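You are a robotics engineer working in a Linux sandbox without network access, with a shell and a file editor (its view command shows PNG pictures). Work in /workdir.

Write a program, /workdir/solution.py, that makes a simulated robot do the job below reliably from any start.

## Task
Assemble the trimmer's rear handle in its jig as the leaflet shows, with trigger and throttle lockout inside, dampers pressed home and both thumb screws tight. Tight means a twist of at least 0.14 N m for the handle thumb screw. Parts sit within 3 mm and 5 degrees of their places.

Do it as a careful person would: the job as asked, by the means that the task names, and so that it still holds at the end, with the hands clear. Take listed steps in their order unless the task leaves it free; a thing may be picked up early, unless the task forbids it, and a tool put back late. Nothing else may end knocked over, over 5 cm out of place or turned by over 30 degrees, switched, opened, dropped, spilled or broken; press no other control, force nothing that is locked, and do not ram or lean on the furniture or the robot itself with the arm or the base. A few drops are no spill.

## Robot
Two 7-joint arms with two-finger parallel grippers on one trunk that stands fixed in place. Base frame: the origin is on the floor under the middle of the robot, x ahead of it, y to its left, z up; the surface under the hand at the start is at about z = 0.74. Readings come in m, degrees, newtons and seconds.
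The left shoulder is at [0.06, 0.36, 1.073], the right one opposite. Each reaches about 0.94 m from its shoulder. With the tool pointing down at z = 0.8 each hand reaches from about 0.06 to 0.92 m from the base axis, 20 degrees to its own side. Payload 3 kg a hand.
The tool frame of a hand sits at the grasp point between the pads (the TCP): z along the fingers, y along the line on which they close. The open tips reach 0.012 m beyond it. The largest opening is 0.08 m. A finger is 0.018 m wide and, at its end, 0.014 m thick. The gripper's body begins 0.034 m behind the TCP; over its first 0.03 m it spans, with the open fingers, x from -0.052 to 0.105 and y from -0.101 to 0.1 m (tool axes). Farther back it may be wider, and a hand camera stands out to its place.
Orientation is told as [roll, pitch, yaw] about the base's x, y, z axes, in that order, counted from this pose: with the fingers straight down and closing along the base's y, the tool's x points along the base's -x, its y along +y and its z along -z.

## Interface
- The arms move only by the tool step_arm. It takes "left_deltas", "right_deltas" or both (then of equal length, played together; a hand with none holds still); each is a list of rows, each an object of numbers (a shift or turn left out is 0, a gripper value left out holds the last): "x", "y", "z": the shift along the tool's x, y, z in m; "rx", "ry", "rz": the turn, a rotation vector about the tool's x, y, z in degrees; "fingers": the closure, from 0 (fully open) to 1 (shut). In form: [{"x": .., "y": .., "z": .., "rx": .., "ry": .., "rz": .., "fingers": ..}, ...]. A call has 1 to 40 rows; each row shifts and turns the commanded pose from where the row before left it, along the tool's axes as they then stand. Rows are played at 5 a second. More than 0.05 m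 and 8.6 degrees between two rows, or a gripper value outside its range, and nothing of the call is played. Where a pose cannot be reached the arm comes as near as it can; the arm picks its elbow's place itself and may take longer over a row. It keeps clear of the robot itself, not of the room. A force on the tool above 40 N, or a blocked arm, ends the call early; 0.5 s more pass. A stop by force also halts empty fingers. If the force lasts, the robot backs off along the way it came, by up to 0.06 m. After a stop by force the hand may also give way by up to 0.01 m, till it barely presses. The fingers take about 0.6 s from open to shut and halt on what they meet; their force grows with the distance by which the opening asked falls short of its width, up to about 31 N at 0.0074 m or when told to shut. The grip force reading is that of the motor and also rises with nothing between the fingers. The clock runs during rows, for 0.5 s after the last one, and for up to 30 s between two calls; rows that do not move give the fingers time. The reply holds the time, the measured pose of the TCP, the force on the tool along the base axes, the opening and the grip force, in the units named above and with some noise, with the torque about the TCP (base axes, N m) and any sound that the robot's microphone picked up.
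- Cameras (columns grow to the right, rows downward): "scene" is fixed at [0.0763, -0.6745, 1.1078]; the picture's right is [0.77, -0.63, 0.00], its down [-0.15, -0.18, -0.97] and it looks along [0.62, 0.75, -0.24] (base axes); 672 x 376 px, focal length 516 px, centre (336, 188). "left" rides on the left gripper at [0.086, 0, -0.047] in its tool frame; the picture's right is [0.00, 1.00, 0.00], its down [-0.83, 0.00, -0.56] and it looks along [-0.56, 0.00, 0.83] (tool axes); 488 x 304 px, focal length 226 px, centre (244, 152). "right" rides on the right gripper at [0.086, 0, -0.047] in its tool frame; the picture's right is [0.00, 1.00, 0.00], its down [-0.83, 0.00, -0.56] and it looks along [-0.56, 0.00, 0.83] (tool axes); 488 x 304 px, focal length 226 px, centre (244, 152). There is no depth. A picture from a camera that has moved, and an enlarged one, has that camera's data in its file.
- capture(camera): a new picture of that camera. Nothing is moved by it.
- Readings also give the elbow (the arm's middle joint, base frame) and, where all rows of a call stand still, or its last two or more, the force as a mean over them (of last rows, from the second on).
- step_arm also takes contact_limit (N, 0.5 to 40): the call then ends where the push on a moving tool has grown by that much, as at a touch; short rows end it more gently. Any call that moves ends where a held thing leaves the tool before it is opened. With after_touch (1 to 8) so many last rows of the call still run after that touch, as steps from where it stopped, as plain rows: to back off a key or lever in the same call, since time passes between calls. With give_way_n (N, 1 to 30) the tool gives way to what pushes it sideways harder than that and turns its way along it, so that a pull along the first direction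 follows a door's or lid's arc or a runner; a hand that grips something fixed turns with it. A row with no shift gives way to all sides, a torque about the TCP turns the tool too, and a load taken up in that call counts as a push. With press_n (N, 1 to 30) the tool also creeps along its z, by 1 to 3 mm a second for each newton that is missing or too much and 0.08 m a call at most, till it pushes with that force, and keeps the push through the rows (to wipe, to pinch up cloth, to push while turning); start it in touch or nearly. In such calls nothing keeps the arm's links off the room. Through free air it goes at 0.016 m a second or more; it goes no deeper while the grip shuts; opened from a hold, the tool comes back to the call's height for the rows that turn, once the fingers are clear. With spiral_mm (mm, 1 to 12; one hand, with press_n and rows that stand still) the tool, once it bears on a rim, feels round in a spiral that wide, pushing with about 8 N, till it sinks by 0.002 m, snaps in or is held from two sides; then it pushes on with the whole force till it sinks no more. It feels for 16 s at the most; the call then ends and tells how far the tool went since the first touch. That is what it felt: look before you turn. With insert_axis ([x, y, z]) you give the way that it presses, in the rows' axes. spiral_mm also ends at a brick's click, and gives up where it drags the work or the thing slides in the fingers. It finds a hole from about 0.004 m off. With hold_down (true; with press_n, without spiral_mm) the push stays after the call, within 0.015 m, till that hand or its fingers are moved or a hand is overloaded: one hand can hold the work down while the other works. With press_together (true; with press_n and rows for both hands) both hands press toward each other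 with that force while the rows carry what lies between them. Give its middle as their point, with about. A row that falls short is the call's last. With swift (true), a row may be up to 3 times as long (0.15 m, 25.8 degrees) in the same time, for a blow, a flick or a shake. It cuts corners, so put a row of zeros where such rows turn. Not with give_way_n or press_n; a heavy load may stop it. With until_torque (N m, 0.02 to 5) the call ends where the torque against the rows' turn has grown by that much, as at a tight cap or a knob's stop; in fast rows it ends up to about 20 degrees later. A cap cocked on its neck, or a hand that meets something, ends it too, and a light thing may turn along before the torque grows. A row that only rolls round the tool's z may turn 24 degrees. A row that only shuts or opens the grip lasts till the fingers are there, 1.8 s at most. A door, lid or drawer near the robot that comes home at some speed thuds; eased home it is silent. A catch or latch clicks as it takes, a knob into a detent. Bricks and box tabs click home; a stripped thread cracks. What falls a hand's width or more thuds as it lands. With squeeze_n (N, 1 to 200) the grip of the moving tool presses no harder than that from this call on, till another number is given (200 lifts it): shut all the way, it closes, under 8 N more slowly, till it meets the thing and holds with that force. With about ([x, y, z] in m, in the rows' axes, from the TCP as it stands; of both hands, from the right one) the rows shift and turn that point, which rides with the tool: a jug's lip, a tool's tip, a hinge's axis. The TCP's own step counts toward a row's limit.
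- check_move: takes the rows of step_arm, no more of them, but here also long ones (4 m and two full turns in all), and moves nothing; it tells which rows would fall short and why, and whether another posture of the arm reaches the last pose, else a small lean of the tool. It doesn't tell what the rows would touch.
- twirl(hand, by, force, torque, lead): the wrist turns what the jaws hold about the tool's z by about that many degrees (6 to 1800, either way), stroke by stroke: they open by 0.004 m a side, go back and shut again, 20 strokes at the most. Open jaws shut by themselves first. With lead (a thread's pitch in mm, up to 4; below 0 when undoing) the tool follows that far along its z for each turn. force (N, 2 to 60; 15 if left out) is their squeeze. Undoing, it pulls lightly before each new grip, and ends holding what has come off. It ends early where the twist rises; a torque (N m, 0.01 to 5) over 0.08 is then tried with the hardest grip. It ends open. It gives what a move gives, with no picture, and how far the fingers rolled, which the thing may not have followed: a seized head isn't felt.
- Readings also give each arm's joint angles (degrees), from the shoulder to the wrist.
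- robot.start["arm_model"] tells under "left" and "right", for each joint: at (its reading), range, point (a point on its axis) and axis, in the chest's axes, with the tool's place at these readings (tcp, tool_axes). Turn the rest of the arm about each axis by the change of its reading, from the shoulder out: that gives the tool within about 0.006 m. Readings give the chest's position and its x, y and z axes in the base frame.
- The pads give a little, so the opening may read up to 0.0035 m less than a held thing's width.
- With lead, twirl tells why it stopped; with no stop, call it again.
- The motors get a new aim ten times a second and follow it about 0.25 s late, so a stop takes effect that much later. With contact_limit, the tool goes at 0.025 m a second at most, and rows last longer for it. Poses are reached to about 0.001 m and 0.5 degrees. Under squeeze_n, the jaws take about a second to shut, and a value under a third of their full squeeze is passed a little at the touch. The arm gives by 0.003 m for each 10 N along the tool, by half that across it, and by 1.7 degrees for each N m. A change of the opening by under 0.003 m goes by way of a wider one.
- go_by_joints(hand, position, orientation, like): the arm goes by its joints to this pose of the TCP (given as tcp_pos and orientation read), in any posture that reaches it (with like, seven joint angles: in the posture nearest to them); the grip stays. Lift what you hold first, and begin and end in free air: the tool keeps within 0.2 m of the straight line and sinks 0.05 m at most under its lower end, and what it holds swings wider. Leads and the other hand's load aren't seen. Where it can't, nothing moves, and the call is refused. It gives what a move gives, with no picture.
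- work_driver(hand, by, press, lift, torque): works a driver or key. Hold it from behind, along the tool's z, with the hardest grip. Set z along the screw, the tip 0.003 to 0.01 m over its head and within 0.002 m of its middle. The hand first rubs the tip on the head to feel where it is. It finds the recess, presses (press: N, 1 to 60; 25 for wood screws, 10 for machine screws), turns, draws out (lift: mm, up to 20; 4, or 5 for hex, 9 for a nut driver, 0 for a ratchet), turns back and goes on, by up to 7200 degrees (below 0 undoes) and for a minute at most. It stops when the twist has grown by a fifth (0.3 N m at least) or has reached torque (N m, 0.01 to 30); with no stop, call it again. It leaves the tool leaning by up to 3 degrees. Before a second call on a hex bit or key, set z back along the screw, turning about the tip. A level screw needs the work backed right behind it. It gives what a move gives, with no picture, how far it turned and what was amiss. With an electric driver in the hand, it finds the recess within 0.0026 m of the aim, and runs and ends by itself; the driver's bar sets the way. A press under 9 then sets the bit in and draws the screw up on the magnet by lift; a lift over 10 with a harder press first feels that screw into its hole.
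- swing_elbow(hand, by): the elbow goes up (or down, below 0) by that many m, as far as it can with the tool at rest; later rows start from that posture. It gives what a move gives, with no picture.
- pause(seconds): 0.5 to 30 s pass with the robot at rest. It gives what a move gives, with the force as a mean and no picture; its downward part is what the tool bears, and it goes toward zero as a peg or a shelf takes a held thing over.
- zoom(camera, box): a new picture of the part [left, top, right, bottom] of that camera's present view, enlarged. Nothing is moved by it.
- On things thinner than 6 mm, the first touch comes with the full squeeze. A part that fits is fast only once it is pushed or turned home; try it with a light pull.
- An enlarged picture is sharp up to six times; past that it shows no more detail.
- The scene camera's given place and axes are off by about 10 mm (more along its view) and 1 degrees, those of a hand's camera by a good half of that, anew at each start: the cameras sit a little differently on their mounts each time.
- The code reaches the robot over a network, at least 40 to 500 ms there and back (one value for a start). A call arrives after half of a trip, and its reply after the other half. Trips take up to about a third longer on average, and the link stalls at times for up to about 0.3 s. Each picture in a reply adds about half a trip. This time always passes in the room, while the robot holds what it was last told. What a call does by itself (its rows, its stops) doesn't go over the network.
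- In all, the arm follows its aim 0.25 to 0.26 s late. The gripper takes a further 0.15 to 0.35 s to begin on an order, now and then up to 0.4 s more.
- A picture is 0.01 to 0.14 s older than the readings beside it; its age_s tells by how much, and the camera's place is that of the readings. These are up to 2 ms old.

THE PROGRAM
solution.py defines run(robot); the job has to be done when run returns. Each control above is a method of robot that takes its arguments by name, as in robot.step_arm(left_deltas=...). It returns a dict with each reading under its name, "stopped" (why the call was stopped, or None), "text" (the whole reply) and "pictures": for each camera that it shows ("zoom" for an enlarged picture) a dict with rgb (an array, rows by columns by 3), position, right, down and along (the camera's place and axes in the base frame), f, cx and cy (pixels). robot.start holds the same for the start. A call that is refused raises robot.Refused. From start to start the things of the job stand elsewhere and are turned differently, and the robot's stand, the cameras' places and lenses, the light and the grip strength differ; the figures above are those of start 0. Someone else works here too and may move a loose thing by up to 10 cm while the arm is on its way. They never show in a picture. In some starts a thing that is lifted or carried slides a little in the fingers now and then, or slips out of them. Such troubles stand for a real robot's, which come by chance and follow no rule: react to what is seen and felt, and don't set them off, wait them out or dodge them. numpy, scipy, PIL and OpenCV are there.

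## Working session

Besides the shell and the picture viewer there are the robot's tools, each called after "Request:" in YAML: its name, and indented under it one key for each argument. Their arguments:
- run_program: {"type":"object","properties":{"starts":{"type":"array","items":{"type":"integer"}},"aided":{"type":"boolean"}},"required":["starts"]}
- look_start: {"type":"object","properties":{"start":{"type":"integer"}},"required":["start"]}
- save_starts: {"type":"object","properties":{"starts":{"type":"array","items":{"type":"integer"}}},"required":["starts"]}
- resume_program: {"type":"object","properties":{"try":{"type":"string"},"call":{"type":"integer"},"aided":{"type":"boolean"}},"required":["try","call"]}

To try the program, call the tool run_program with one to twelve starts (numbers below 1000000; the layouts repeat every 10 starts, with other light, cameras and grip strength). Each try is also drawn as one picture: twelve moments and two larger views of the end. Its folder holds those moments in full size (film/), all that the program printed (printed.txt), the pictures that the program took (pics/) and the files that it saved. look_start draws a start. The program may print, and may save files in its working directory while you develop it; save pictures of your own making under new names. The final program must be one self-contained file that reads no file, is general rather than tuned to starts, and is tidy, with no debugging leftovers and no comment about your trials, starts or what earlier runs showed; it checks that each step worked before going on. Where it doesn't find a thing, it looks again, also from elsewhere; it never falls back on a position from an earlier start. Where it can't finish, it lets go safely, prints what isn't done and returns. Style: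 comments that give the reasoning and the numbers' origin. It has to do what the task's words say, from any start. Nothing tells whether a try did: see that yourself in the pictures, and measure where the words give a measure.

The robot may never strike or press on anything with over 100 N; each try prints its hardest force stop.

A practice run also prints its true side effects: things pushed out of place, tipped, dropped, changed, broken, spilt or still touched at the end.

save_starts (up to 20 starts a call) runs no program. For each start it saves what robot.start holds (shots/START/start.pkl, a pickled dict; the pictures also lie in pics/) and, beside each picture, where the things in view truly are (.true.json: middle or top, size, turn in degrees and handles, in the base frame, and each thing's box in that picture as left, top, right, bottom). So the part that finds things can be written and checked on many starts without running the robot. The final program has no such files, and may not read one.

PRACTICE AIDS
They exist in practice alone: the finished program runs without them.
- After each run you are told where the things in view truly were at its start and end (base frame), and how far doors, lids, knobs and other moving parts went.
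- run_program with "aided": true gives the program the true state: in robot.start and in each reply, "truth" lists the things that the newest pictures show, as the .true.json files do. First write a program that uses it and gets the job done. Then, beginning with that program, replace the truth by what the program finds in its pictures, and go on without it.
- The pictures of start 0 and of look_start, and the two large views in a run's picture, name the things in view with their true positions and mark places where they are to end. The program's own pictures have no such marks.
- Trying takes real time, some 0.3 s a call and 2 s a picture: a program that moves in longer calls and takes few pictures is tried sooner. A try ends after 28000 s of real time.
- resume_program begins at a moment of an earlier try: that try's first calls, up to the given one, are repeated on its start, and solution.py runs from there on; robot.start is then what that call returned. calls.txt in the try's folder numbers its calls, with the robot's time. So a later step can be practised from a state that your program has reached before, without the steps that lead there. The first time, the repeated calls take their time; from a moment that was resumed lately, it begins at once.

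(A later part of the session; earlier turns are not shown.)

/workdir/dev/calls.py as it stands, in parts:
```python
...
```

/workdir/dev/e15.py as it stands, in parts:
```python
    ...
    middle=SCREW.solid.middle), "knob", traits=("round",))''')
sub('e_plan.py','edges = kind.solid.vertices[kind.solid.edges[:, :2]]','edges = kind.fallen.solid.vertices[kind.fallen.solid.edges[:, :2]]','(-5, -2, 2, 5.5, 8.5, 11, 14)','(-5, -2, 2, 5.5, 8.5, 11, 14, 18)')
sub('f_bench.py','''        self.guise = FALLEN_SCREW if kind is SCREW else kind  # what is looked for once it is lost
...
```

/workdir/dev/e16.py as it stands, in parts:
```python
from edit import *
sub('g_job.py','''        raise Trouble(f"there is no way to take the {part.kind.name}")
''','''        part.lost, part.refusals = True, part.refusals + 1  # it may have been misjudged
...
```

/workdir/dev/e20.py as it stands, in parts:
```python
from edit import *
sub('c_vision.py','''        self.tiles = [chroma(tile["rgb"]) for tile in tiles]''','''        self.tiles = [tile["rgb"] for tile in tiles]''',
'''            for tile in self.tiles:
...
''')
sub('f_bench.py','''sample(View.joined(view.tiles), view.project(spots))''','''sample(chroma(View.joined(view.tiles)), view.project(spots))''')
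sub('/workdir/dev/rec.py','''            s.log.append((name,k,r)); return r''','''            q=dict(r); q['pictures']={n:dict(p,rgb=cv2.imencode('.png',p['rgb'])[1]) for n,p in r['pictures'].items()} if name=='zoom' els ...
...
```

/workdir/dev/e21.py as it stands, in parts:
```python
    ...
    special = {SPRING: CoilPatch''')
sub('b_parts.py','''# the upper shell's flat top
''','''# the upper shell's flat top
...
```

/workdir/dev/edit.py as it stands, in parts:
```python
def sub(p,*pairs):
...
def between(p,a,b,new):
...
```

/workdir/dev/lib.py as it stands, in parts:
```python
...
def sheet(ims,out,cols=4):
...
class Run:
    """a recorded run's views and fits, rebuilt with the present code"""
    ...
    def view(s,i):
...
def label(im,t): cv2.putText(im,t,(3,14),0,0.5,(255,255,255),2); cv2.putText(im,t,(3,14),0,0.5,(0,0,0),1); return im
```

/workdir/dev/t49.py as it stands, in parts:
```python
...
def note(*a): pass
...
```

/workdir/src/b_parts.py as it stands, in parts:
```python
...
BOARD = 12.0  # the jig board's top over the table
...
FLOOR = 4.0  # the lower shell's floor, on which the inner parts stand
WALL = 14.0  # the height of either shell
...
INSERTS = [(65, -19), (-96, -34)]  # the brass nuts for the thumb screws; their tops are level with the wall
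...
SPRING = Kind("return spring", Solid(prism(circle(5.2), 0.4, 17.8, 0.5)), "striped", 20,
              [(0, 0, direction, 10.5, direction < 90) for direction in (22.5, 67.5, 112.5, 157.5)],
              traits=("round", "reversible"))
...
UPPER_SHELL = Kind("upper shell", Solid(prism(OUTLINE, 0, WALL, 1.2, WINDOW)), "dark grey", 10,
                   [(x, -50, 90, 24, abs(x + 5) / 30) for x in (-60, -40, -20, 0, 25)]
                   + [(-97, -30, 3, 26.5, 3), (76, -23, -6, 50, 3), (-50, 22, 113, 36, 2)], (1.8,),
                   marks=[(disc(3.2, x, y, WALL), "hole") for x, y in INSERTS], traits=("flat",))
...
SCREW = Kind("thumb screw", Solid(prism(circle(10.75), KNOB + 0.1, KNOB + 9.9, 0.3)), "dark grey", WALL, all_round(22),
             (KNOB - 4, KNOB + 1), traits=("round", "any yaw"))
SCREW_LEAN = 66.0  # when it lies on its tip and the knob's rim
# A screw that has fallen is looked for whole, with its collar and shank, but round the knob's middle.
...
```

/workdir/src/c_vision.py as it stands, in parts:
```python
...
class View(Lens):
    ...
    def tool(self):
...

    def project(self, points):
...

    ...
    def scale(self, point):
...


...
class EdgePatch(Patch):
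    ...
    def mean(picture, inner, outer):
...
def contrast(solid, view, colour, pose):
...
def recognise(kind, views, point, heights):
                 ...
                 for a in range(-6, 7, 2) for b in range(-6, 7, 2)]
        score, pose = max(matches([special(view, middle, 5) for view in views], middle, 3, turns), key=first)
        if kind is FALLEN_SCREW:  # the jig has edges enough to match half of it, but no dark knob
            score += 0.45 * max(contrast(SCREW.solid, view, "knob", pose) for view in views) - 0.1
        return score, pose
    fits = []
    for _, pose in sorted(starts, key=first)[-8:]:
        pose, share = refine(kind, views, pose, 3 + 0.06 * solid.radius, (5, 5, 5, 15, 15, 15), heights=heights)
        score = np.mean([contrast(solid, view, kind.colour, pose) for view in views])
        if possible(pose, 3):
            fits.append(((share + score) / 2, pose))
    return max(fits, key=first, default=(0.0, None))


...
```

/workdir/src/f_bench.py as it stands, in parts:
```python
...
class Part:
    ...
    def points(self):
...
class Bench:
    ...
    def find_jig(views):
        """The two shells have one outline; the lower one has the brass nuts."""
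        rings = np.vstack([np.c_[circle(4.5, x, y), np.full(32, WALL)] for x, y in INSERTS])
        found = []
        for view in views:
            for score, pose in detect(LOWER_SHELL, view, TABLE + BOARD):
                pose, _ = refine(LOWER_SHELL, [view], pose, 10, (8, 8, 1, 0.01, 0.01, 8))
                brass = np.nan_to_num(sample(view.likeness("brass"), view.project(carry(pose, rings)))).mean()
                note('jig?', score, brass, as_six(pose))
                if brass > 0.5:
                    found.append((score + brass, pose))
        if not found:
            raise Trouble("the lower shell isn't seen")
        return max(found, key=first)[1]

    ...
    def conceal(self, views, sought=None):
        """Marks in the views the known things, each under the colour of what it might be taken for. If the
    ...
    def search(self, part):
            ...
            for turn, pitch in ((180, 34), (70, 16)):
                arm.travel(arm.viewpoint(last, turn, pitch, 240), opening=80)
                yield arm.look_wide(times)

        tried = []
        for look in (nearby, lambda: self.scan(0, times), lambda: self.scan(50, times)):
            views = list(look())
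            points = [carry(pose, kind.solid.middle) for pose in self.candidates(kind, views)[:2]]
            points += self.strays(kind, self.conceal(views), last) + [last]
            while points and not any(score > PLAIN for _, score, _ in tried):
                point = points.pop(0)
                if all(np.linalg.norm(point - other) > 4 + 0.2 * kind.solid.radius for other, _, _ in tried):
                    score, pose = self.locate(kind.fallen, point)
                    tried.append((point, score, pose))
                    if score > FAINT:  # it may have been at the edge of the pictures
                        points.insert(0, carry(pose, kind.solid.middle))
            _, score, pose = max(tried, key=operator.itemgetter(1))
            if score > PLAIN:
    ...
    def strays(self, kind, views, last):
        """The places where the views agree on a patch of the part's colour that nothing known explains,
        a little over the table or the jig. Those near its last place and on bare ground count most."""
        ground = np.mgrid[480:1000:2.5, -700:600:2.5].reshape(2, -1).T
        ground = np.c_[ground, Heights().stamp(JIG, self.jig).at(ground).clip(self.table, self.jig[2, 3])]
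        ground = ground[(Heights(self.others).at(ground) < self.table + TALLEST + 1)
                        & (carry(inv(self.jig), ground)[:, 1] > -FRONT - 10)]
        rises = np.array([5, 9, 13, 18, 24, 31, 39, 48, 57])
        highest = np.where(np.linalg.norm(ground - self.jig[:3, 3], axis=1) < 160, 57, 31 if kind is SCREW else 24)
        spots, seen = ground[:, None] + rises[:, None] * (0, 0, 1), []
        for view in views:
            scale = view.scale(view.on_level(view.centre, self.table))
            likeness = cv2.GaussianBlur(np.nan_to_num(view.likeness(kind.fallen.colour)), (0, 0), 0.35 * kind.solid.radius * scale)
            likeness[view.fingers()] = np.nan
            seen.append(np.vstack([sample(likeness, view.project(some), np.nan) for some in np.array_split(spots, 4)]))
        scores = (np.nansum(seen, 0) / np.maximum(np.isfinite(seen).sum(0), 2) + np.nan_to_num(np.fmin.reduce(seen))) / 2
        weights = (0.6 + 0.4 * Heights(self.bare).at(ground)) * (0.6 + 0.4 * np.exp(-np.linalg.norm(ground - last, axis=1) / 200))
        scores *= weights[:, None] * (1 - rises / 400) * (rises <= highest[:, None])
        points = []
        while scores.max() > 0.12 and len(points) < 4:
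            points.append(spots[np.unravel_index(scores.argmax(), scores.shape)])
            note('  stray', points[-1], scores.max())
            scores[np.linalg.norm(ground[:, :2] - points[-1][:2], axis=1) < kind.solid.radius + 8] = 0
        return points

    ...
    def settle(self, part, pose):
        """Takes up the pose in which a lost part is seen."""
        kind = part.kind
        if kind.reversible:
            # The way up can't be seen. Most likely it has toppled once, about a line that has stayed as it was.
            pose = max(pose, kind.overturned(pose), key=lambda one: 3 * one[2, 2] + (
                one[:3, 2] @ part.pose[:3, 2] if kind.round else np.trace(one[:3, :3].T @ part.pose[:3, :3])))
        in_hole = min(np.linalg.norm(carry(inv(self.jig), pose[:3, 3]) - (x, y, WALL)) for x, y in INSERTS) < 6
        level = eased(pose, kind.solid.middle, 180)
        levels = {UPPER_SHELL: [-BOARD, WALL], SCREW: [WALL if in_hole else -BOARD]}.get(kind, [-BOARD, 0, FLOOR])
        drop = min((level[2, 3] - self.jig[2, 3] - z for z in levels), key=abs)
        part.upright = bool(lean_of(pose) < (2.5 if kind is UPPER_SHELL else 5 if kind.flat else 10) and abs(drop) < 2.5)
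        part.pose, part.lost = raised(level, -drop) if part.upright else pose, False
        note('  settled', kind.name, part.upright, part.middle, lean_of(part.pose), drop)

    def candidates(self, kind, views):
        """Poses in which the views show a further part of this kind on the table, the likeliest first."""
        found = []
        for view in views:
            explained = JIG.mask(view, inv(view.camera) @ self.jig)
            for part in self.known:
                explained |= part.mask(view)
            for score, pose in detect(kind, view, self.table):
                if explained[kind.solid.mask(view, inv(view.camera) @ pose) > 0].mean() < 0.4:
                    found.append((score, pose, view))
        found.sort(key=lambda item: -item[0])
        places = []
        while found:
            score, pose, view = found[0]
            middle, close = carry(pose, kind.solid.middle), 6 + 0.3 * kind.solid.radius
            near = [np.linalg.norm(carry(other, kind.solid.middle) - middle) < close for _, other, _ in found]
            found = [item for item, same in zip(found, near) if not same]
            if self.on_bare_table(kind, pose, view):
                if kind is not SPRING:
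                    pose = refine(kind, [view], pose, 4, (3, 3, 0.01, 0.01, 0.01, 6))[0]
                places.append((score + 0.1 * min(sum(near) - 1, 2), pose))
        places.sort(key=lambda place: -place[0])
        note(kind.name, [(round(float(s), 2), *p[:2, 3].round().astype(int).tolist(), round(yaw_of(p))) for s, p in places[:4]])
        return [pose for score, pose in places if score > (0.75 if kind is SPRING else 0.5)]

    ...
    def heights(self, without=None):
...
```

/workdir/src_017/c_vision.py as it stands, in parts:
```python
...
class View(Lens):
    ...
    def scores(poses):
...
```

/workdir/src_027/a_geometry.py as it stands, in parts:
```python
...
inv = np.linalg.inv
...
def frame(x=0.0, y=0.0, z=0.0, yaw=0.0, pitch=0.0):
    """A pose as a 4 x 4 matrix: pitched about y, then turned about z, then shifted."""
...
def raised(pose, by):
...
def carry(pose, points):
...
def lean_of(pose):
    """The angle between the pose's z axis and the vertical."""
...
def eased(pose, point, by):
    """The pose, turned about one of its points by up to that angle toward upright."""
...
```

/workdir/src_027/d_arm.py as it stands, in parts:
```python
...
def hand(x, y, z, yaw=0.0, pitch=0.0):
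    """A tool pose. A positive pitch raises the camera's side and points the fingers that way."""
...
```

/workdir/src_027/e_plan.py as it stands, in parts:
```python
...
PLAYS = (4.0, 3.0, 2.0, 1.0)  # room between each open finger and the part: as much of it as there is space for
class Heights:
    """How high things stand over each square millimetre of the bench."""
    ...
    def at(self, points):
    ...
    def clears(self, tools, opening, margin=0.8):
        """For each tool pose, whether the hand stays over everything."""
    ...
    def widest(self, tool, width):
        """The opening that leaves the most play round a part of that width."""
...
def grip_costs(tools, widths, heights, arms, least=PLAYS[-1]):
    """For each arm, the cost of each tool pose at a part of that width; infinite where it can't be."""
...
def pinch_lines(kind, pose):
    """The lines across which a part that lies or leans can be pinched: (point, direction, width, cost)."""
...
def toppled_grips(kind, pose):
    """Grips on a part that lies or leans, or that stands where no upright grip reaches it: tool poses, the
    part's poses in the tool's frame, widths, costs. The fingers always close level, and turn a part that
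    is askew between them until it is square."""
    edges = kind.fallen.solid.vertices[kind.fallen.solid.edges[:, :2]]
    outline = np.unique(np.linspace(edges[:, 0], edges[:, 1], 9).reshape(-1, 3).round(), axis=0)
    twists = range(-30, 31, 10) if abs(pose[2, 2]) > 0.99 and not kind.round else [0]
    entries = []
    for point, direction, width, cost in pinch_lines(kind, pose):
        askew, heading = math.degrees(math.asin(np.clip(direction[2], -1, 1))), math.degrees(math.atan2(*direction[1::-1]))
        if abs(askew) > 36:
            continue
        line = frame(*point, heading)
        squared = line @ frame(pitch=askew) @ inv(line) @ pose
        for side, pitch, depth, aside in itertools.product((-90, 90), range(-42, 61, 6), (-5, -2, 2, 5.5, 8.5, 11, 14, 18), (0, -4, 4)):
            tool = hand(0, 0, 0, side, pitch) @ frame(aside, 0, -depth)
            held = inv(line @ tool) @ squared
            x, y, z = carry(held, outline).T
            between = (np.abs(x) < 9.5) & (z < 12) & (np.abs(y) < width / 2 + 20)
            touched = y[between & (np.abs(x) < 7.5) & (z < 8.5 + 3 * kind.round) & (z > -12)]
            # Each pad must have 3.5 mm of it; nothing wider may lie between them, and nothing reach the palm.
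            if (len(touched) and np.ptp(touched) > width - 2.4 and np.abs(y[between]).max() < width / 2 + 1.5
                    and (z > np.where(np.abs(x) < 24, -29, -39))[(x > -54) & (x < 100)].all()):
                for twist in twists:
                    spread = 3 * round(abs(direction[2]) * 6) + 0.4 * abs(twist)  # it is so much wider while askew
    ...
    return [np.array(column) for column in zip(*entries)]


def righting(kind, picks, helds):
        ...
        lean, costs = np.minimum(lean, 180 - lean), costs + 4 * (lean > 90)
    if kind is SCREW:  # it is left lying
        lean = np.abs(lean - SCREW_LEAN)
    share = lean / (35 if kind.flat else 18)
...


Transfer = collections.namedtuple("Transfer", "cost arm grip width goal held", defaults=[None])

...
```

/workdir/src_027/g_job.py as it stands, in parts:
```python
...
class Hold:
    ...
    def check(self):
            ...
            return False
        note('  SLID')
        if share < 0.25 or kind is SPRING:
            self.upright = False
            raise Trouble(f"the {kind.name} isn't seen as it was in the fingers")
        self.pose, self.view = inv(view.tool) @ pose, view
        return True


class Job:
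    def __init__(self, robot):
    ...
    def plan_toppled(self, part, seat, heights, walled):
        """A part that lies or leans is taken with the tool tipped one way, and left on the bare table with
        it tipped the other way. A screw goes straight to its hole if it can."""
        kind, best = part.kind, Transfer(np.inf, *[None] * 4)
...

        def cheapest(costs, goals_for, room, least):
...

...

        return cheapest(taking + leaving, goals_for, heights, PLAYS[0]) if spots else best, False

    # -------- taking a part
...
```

View /workdir/pics/a.png

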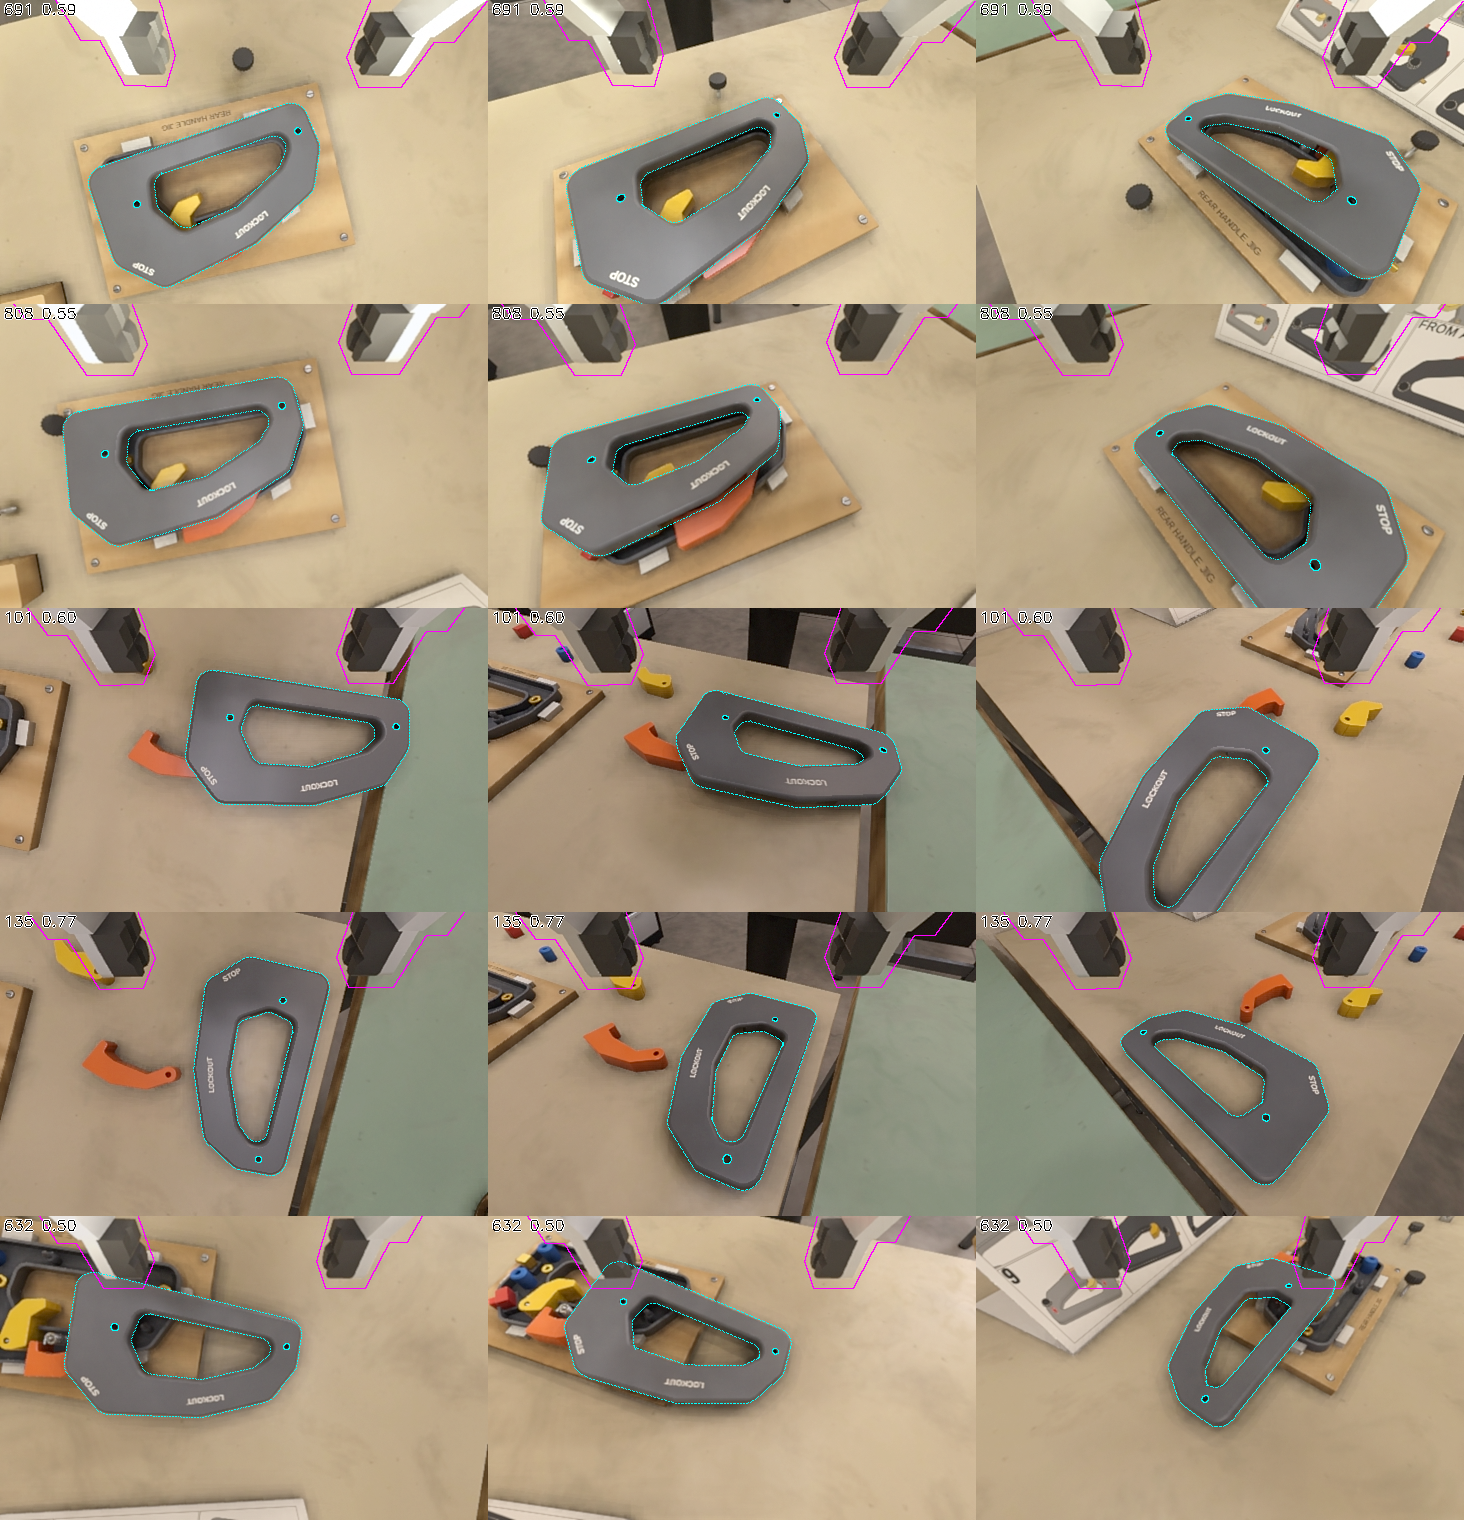

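```bash
cd /workdir/dev; cat > t46.py <<'E'
from lib import *
r=Run('027_start27'); ims=[]
for i,(side,idx,who) in enumerate(r.meta['views']):
    if (620<=idx[-1]<=650 or 695<=idx[-1]<=712 or 524<idx[-1]<535) and len(idx)==1:
        V=r.view(i); ims.append(label(np.ascontiguousarray(V.rgb[::-1,::-1]),f'{V.call} {who}'))
sheet(ims[:12],'a',3)
E
./py t46.py; ./py t49.py "thumb screw" 024 026 027 2>&1 | tail -30
```

```text
Still running in the background as job /tmp/bash_jobs.1000/551d5c12bf3d (pid 15890).
```

```bash
cat /tmp/bash_jobs.1000/551d5c12bf3d/stdout; ps aux | grep t4 | head -3
```

```text
root       356  0.0  0.0      0     0 ?        I<   Dec21   0:00 [kworker/R-ext4-rsv-conversion]
root       367  0.0  0.0      0     0 ?        I<   Dec21   0:00 [kworker/R-ext4-rsv-conversion]
root      8189  0.0  0.0      0     0 ?        I    05:46   0:00 [kworker/u8:3-ext4-rsv-conversion]
```

View /workdir/pics/a.png

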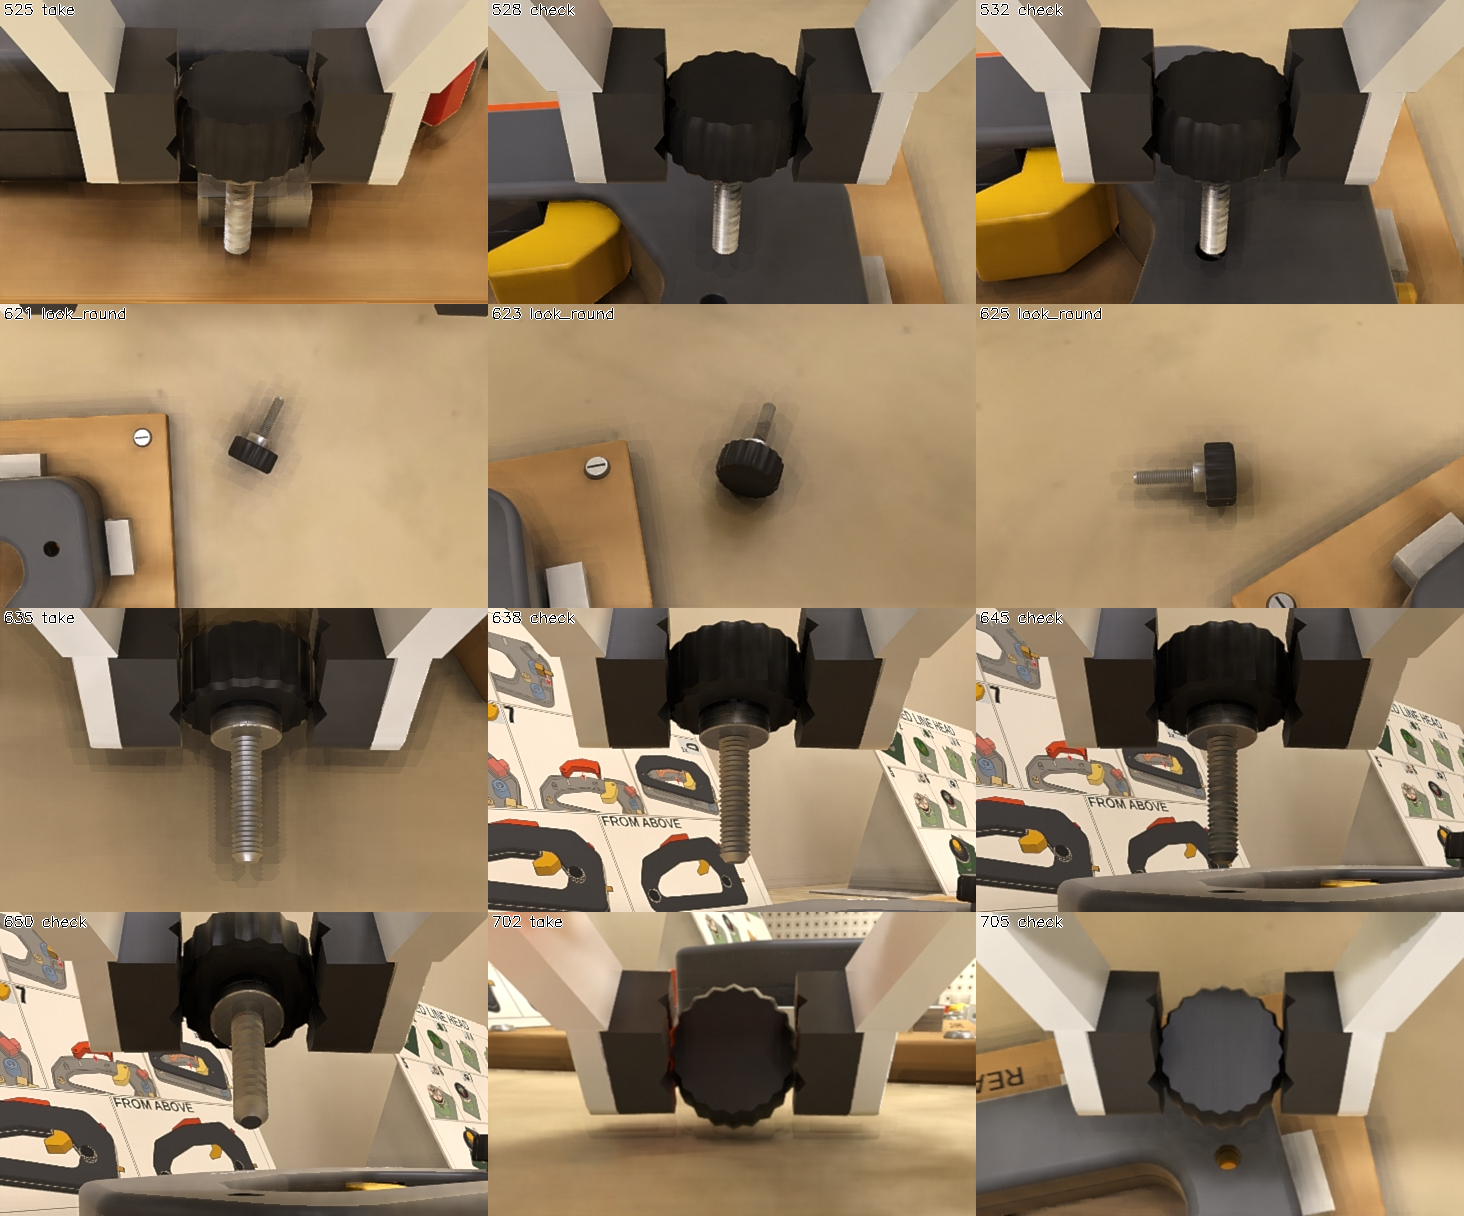

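```bash
sleep 100; cat /tmp/bash_jobs.1000/551d5c12bf3d/stdout; ps aux | grep "t49" | head -3
```

```text
agent    15942  0.0  0.0   4320  2616 ?        S    06:42   0:00 grep t49
```

```bash
cd /workdir/dev; cat /tmp/bash_jobs.1000/551d5c12bf3d/stdout; sed -n '/^21[0-9] plan return/,/^240 /p' ../runs/027_start22/notes.txt | cut -c1-170 | head -14; ./py calls.py 027_start22 "return spring" 222-232;  grep -E "^(40[5-9]|41[0-9]) " ../runs/027_start22/notes.txt | cut -c1-170;  ./py calls.py 027_start22 "return spring" 410-418; grep -E "^(33[0-9]|34[0-3]) " ../runs/027_start23/notes.txt | cut -c1-170;  ./py calls.py 027_start23 "return spring" 328-343;  grep -E "^(23[0-9]|24[0-4]) " ../runs/027_start29/notes.txt | cut -c1-170;  ./py calls.py 027_start29 "return spring" 230-245
```

```text
216 plan return spring right direct cost 2.98 pitch 12.00 12.00 yaw -112.50 grip [-0.75 -1.81 24.38] 10.50
218 plan return spring right direct cost 2.03 pitch 12.00 12.00 yaw -112.50 grip [-0.75 -1.81 24.38] 10.50
221     lower [0.83 -0.84 -0.22] [0.6, -0.2, -0.2] None None
226   shut 9.20 30.90 [0.1, 0.2, 0.6]
230   hold [0.1 -0.77] 0.38 0.59 fit [-0 -0 -0 0 0 0] 0.00 9.10
230   SLID
230 TROUBLE the return spring isn't seen as it was in the fingers
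234     lower [-0.02 -0.21 -2.65] [0.4, 0.2, -0.7] stopped in row 11 (right hand): the forc None
273 return spring [(1.05, 620, -96, 0)]
279   located return spring 1.00 [620.31 -96.68 749.6] lean 0.00 yaw 84.00
279   settled return spring True [620.31 -96.68 749.6] 0.00 -0.00
283   spring [620.45 -96.35 740.5 0 0 84.5] 0.86
283 plan return spring right direct cost 2.98 pitch 12.00 12.00 yaw -112.50 grip [-0.75 -1.81 24.38] 10.50
285 plan return spring right direct cost 2.03 pitch 12.00 12.00 yaw -112.50 grip [-0.75 -1.81 24.38] 10.50
223 r [622, -97, 765] [0, 12, -29] 18.4 [0, 0, 0] (621, -96, 749, 80, 0)  
224 r [623, -97, 765] [0, 12, -29] 18.4 [-1, 0, 0] (621, -96, 749, 80, 0)  
225 r [623, -97, 764] [0, 12, -30] 9.2 [1, 1, 0] (621, -96, 749, 81, 0)  
226 r [623, -97, 765] [0, 12, -30] 9.2 [0, 0, 1] (621, -96, 749, 81, 0)  
228 r [622, -97, 789] [0, 12, -30] 9.2 [0, 0, 0] (620, -96, 774, 81, 0)  
229 r [845, -206, 819] [-1, 12, 157] 9.1 [0, 0, 0] (847, -207, 802, -91, 1)  
231 r [846, -205, 843] [-1, 12, 157] 9.1 [0, 0, 0] (847, -205, 827, -91, 1)  
232 r [622, -97, 796] [0, 12, -29] 9.1 [0, 0, 1] (621, -97, 779, 83, 1)  
406 plan return spring right direct cost 2.03 pitch 12.00 12.00 yaw -112.50 grip [-0.75 -1.81 24.38] 10.50
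409     lower [0.74 0.18 -1.42] [-0.2, 0.0, -0.5] None None
413   shut 9.00 31.40 [0.4, 0.6, 0.5]
417   hold [0 -1.53] 0.41 0.63 fit [0 0 -0 0 -0 0] 0.00 8.90
417   SLID
417 TROUBLE the return spring isn't seen as it was in the fingers
411 r [687, -186, 765] [0, 12, 168] 18.4 [0, 0, 0] (690, -188, 749, -80, 0)  
412 r [687, -187, 766] [0, 12, 168] 9.0 [0, 0, 0] (690, -187, 749, -80, 1)  
413 r [687, -187, 766] [0, 12, 168] 9.0 [0, 1, 0] (690, -187, 749, -80, 1)  
415 r [687, -186, 790] [0, 12, 168] 8.9 [0, 0, 0] (690, -187, 771, -80, 1)  
416 r [846, -205, 821] [0, 12, 158] 8.9 [1, 0, 1] (849, -206, 803, -90, 1)  
418 r [845, -203, 846] [0, 12, 158] 8.9 [0, 0, 0] (848, -204, 828, -90, 1)  
332   spring [694.9 -346.69 740.3 0 0 -7] 0.84
332 plan return spring right direct cost 1.57 pitch 0.00 0.00 yaw 67.50 grip [0 0 23.5] 10.50
334 plan return spring right direct cost 0.91 pitch 0.00 0.00 yaw 67.50 grip [0 0 23.5] 10.50
337     lower [-1.4 0.21 -0.1] [-0.9, 0.1, 0.3] None None
342   shut 0.10 25.50 [-0.5, -0.6, 0.3]
342 TROUBLE the fingers closed to 0 mm on the return spring
329 r [657, -325, 864] [0, 34, 151] 80.1 [-1, 0, 1] (695, -347, 749, -8, 0)  
331 r [694, -303, 866] [0, 34, 91] 80.1 [-1, 0, 0] (695, -347, 749, -8, 0)  
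333 r [695, -346, 823] [0, 0, 60] 80.1 [0, -1, 0] (693, -404, 749, -10, 0)  
335 r [694, -347, 777] [0, 0, 60] 18.9 [0, 0, -1] (693, -404, 749, -10, 0)  
336 r [695, -347, 777] [0, 0, 61] 18.9 [0, 0, 0] (693, -404, 749, -10, 0)  
337 r [696, -347, 764] [0, 0, 60] 18.9 [-1, 0, 0] (693, -404, 749, -10, 0)  
339 r [695, -348, 764] [0, 0, 60] 18.9 [0, 0, 0] (693, -404, 749, -10, 0)  
340 r [695, -347, 764] [0, 0, 61] 18.9 [0, 0, 0] (693, -404, 749, -10, 0)  
341 r [695, -347, 764] [0, 0, 61] 0.1 [0, 0, 1] (693, -404, 749, -10, 0)  
342 r [695, -347, 764] [0, 0, 61] 0.1 [0, -1, 0] (693, -404, 749, -10, 0)  
343 r [695, -347, 764] [0, 0, 61] 7.9 [-1, 0, -1] (693, -404, 749, -10, 0)  
234   spring [686.14 96.7 740.2 -0 -0 -144] 0.74
234 plan return spring right direct cost 3.05 pitch 0.00 -0.00 yaw -112.50 grip [0 0 23.5] 10.50
237 plan return spring right direct cost 2.21 pitch 0.00 -0.00 yaw -112.50 grip [0 0 23.5] 10.50
240     lower [0.54 0.4 -1.2] [0.6, 0.2, 0.2] None None
244   shut 0.20 26.50 [-0.5, 0.8, 0.3]
244 TROUBLE the fingers closed to 0 mm on the return spring
230 r [519, -619, 950] [0, 0, 135] 79.8 [0, -1, -1] (687, 97, 749, -144, 0)  
231 l [640, 92, 863] [0, 34, -173] 80.1 [0, 0, -1] (687, 97, 749, -144, 0)  
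233 l [668, 56, 865] [0, 34, -113] 80.1 [0, 1, -1] (687, 97, 749, -144, 0)  
235 l [522, 620, 950] [0, 0, -113] 80.1 [1, 0, 0] (687, 97, 749, -144, 0)  
236 r [684, 97, 824] [0, 0, 104] 79.8 [0, 0, 0] (740, 120, 749, -143, 0)  
238 r [687, 97, 778] [0, 0, 103] 18.8 [1, 0, 0] (740, 120, 749, -143, 0)  
239 r [686, 97, 776] [0, 0, 104] 18.8 [-1, 0, -1] (740, 120, 749, -143, 0)  
240 r [686, 96, 765] [0, 0, 103] 18.8 [1, 0, 0] (740, 120, 749, -143, 0)  
242 r [686, 96, 764] [0, 0, 104] 18.8 [0, 0, 0] (740, 120, 749, -143, 0)  
243 r [686, 96, 764] [0, 0, 104] 0.2 [1, 0, -1] (740, 120, 749, -143, 0)  
244 r [686, 96, 764] [0, 0, 104] 0.2 [0, 1, 0] (740, 120, 749, -143, 0)  
245 r [686, 96, 764] [0, 0, 104] 7.8 [0, 0, 0] (740, 120, 749, -143, 0)  
```

```bash
cd /workdir/runs; grep -B1 -h "SLID" 0{13,14,15,16,17,18,19,2}*/notes.txt | grep hold | cut -c1-150; cat /tmp/bash_jobs.1000/551d5c12bf3d/stdout
```

```text
151   hold [-0.69 0] 0.37 0.37 fit [0.01 -0.07 -0.03 -0.26 -0.04 0.12] 0.31 11.00
113   hold [-0.15 -0.6] 0.39 0.48 fit [-0.21 -0.23 1.01 1.2 0.29 0.04] 0.97 16.40
118   hold [0 1.2] 0.41 0.61 fit [-0.09 0.11 -1.11 2.3 -2.18 0.19] 0.95 16.60
234   hold [-0.75 -0.9] 0.40 0.48 fit [-2.38 -0.52 2.74 1.73 3.28 -0.05] 0.72 15.70
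182   hold [-0.96 0.14] 0.27 0.36 fit [-0.02 -0.08 -0.25 -0.09 -0.02 -0.03] 0.30 10.90
177   hold [-0.14 -1.58] 0.20 0.61 fit [0.18 0.08 1.62 0.01 0.64 -0.09] 1.00 10.50
185   hold [0.72 0.43] 0.31 0.47 fit [-0.51 0.02 -0.73 -0.03 -0.04 -0.04] 0.26 10.50
134   hold [-0.86 -0.32] 0.26 0.37 fit [-0.1 0.11 -0.02 0.11 -0.02 0.03] 0.28 10.70
185   hold [0.83 0] 0.27 0.37 fit [-0.3 -0.05 -0.53 -0.14 -0.08 0.1] 0.24 10.60
186   hold [-0.41 4.82] 0.37 0.48 fit [0.3 -0.04 0.17 -0.54 -1.52 0.27] 0.36 19.00
133   hold [-0.15 -0.74] 0.34 0.56 fit [-0.38 0.01 1.12 0.27 -0.29 -0.27] 1.00 11.00
150   hold [-0.1 -2.95] 0.12 0.56 fit [0.43 0.1 3.35 0.69 -2.68 -0.76] 1.00 10.50
250   hold [0 -1.39] 0.41 0.74 fit [0.38 0.16 2.04 0.15 -1.52 1.16] 0.77 18.80
394   hold [1.96 -1.18] 0.38 0.64 fit [-0.28 -0.06 3.41 0.76 1.17 0.21] 0.78 23.70
169   hold [0 1.44] 0.35 0.57 fit [-0.3 -0.31 -1.76 -0.74 0.77 0.24] 0.92 10.70
230   hold [0.1 -0.77] 0.38 0.59 fit [-0 -0 -0 0 0 0] 0.00 9.10
417   hold [0 -1.53] 0.41 0.63 fit [0 0 -0 0 -0 0] 0.00 8.90
374   hold [0.11 -1.73] 0.16 0.70 fit [-0.22 0.47 2.24 0.37 -0.63 1.71] 0.85 18.50
221   hold [0.15 -0.73] 0.63 0.82 fit [1.15 0.25 0.38 0.39 -1.4 0.6] 0.74 18.70
651   hold [-0.16 5.44] 0.14 0.35 fit [-0.65 -0.03 -0.53 0.26 2.9 -0.37] 0.30 20.40
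696   hold [-0.41 4.07] 0.17 0.24 fit [1.21 0.05 4.11 -1.18 5.64 0.24] 0.42 23.50
```

```bash
cd /workdir/dev; cat > e22.py <<'E'
from edit import *
sub('b_parts.py','SCREW_LEAN = 66.0  # when it lies on its tip and the knob\'s rim','SCREW_LEAN, SCREW_REST = 70.0, 12.2  # when it lies on its tip and the knob\'s rim: its lean, and the height of the knob\'s middle')
sub('c_vision.py','''        score = np.mean([contrast(solid, view, kind.colour, pose) for view in views])''','''        score = np.mean([contrast(shape, view, colour, pose) for view in views for shape, colour in kind.looks])''')
between('f_bench.py','        in_hole = min(','    def candidates(','''        level = eased(pose, kind.solid.middle, 180)
        levels = {UPPER_SHELL: [-BOARD, WALL], SCREW: [-BOARD]}.get(kind, [-BOARD, 0, FLOOR])
        drop = min((level[2, 3] - self.jig[2, 3] - z for z in levels), key=abs)
        part.upright = bool(lean_of(pose) < (2.5 if kind is UPPER_SHELL else 5 if kind.flat else 10) and abs(drop) < 2.5)
        part.pose, part.lost = raised(level, -drop) if part.upright else pose, False
        if kind is SCREW and not part.upright:
            self.settle_screw(part)
        note('  settled', kind.name, part.upright, part.middle, lean_of(part.pose), drop)

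    def settle_screw(self, screw):
        """Pictures tell a screw's lean to ten degrees only. But it can stand in no other way than upright,
        and on anything level it lies at one and the same lean."""
        lean, middle = lean_of(screw.pose), SCREW.solid.middle
        under = self.heights(screw).at(np.array([screw.middle, screw.pose[:3, 3]]))
        if lean < 15:
            screw.pose = eased(screw.pose, middle, lean)
            for x, y in INSERTS:  # it may be in its hole, and even turned in
                seat = self.jig @ frame(x, y, WALL)
                if np.linalg.norm(screw.pose[:2, 3] - seat[:2, 3]) < 4 and screw.pose[2, 3] < seat[2, 3] + 5:
                    screw.pose, screw.upright = seat, True
        elif abs(lean - SCREW_LEAN) < 16 and np.ptp(under) < 0.5 and abs(screw.middle[2] - under[0] - SCREW_REST) < 2.5:
            screw.pose = raised(eased(screw.pose, middle, lean - SCREW_LEAN), under[0] + SCREW_REST - screw.middle[2])

''')
sub('f_bench.py','''            points += self.strays(kind, self.conceal(views), last) + [last]
''','''            points += [point for _, point in sorted(self.strays(kind, self.conceal(views), last) + [(0.25, last)], key=first)[::-1]]
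''','''            points.append(spots[np.unravel_index(scores.argmax(), scores.shape)])
            note('  stray', points[-1], scores.max())
            scores[np.linalg.norm(ground[:, :2] - points[-1][:2], axis=1) < kind.solid.radius + 8] = 0
        return points''','''            point = spots[np.unravel_index(scores.argmax(), scores.shape)]
            found.append((scores.max(), point))
            note('  stray', point, scores.max())
            scores[np.linalg.norm(ground[:, :2] - point[:2], axis=1) < kind.solid.radius + 8] = 0
        return found''','''        points = []
        while scores.max() > 0.12 and len(points) < 4:''','''        found = []
        while scores.max() > 0.12 and len(found) < 4:''',
'''a little over the table or the jig. Those near its last place and on bare ground count most."""''','''a little over the table or the jig, as (score, point). Those near its last place and on bare ground count most."""')'''[:-2])
sub('g_job.py','''        note('  SLID')
        if share < 0.25 or kind is SPRING:
''','''        note('  SLID')
        if kind is SPRING:  # it has no outline to fit, but if it has slid straight down the shift tells how far
            place = view.tool @ self.pose
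            down = np.diff(view.project(carry(place, [(0, 0, 9), (0, 0, 8)])), axis=0)[0] / view.scale(view.tool[:3, 3])
            sunk = shift @ down / (down @ down)
            pose, share = raised(place, -sunk), best - np.linalg.norm(shift - sunk * down) / 2
            note('  sunk', sunk, share)
        if share < 0.25:
''')
E
./py e22.py; cat /tmp/bash_jobs.1000/551d5c12bf3d/stdout
```

```text
(no output)
```

```bash
cd /workdir/dev; cat > e23.py <<'E'
from edit import *
sub('e_plan.py','''.reshape(-1, 3).round(), axis=0)''','''.reshape(-1, 3).round(1), axis=0)''',
'''            touched = y[between & (np.abs(x) < 7.5) & (z < 8.5 + 3 * kind.round) & (z > -12)]
            # Each pad must have 3.5 mm of it; nothing wider may lie between them, and nothing reach the palm.
            if (len(touched) and np.ptp(touched) > width - 2.4 and np.abs(y[between]).max() < width / 2 + 1.5
''','''            touched = y[between & (np.abs(x) < 7.5) & (z < reach) & (z > -12)]
            # Nothing wider may lie between the fingers, and nothing reach the palm.
            if (len(touched) and np.ptp(touched) > width - slack and np.abs(y[between]).max() < width / 2 + 1.5
''',
'''    entries = []
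    for point, direction, width, cost in pinch_lines(kind, pose):''','''    # Each pad must have 3.5 mm of a flat side. A round part shoots away unless it is pinched at its widest.
    reach, slack = (10, 0.8) if kind.round else (8.5, 2.4)
    entries = []
    for point, direction, width, cost in pinch_lines(kind, pose):''',
'''Transfer = collections''','''def presses(top):
    """Tool poses that set the shut fingertips, whose flat end measures 11 by 28 mm, on that point."""
    poses = []
    for yaw, pitch, x, y in itertools.product(range(0, 360, 15), (0, 15), (0, -3.5, 3.5), (0, -9, 9)):
        if not pitch or not x:  # a leaning finger touches with its edge
            poses.append(hand(*top, yaw, pitch) @ frame(x + 5.5 * (pitch > 0), y, -12))
    return np.array(poses)


Transfer = collections''')
sub('g_job.py','''        if kind is SCREW:
            seats =''','''        if kind is SCREW and min(lean_of(part.pose), abs(lean_of(part.pose) - SCREW_LEAN)) < 0.01:
            seats =''',
'''A screw goes straight to its hole if it can."""''','''A screw whose lean is sure goes straight to its hole if it can."""''',
'''        return cheapest(taking + leaving, goals_for, heights, PLAYS[0]) if spots else best, False
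''','''        if spots:
            best = cheapest(taking + leaving, goals_for, heights, PLAYS[0])
        return self.plan_drag(part, heights, picks, widths, costs + leaving, best), False

    def plan_drag(self, part, heights, picks, widths, costs, best):
        """Where the fingers hardly fit round a part, their tips can still press on it and drag it to where
        they do. Returns such a move (a transfer of no width) if it is cheaper than the best grip."""
        best, detour = best._replace(cost=best.cost + 8 * part.stuck), 8.0
        points = part.points
        top = points[points[:, 2] > points[:, 2].max() - 0.7].mean(0)
        tools = presses(top)
        tools = tools[heights.clears(raised(tools, -0.5), 0)]
        if best.cost < costs.min() + detour + 2 or not len(tools):
            return best
        pressing = grip_costs(tools, np.zeros(len(tools)), Heights(), self.arms) + np.linalg.norm(carry_each(tools, top), axis=1) / 5
        core = (points + part.middle) / 2 + (0, 0, 1)  # the rim may scrape along what it lies against
        for heading in range(0, 360, 20):
            step, free = frame(yaw=heading)[:3, 0], np.ones(len(tools), bool)
            for length in range(3, 25, 3):
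                shift = frame(*length * step)
                free &= heights.clears(raised(shift @ tools, -0.5), 0)
                if not free.any() or (heights.at(carry(shift, core)) > core[:, 2]).any():
                    break
                if length % 6 == 0:
                    there = (grip_costs(shift @ picks, widths, heights, self.arms) + costs).min()
                    total = np.where(free, pressing, np.inf) + there + detour + length / 6 + 6 * sum(
                        step @ tried > 0.8 for tried in part.drags)
                    a, k = np.unravel_index(total.argmin(), total.shape)
                    if total[a, k] < best.cost:
                        best = Transfer(total[a, k], self.arms[a], inv(part.pose) @ tools[k], 0, shift @ part.pose)
        return best
''')
E
echo
```

```text
(no output)
```

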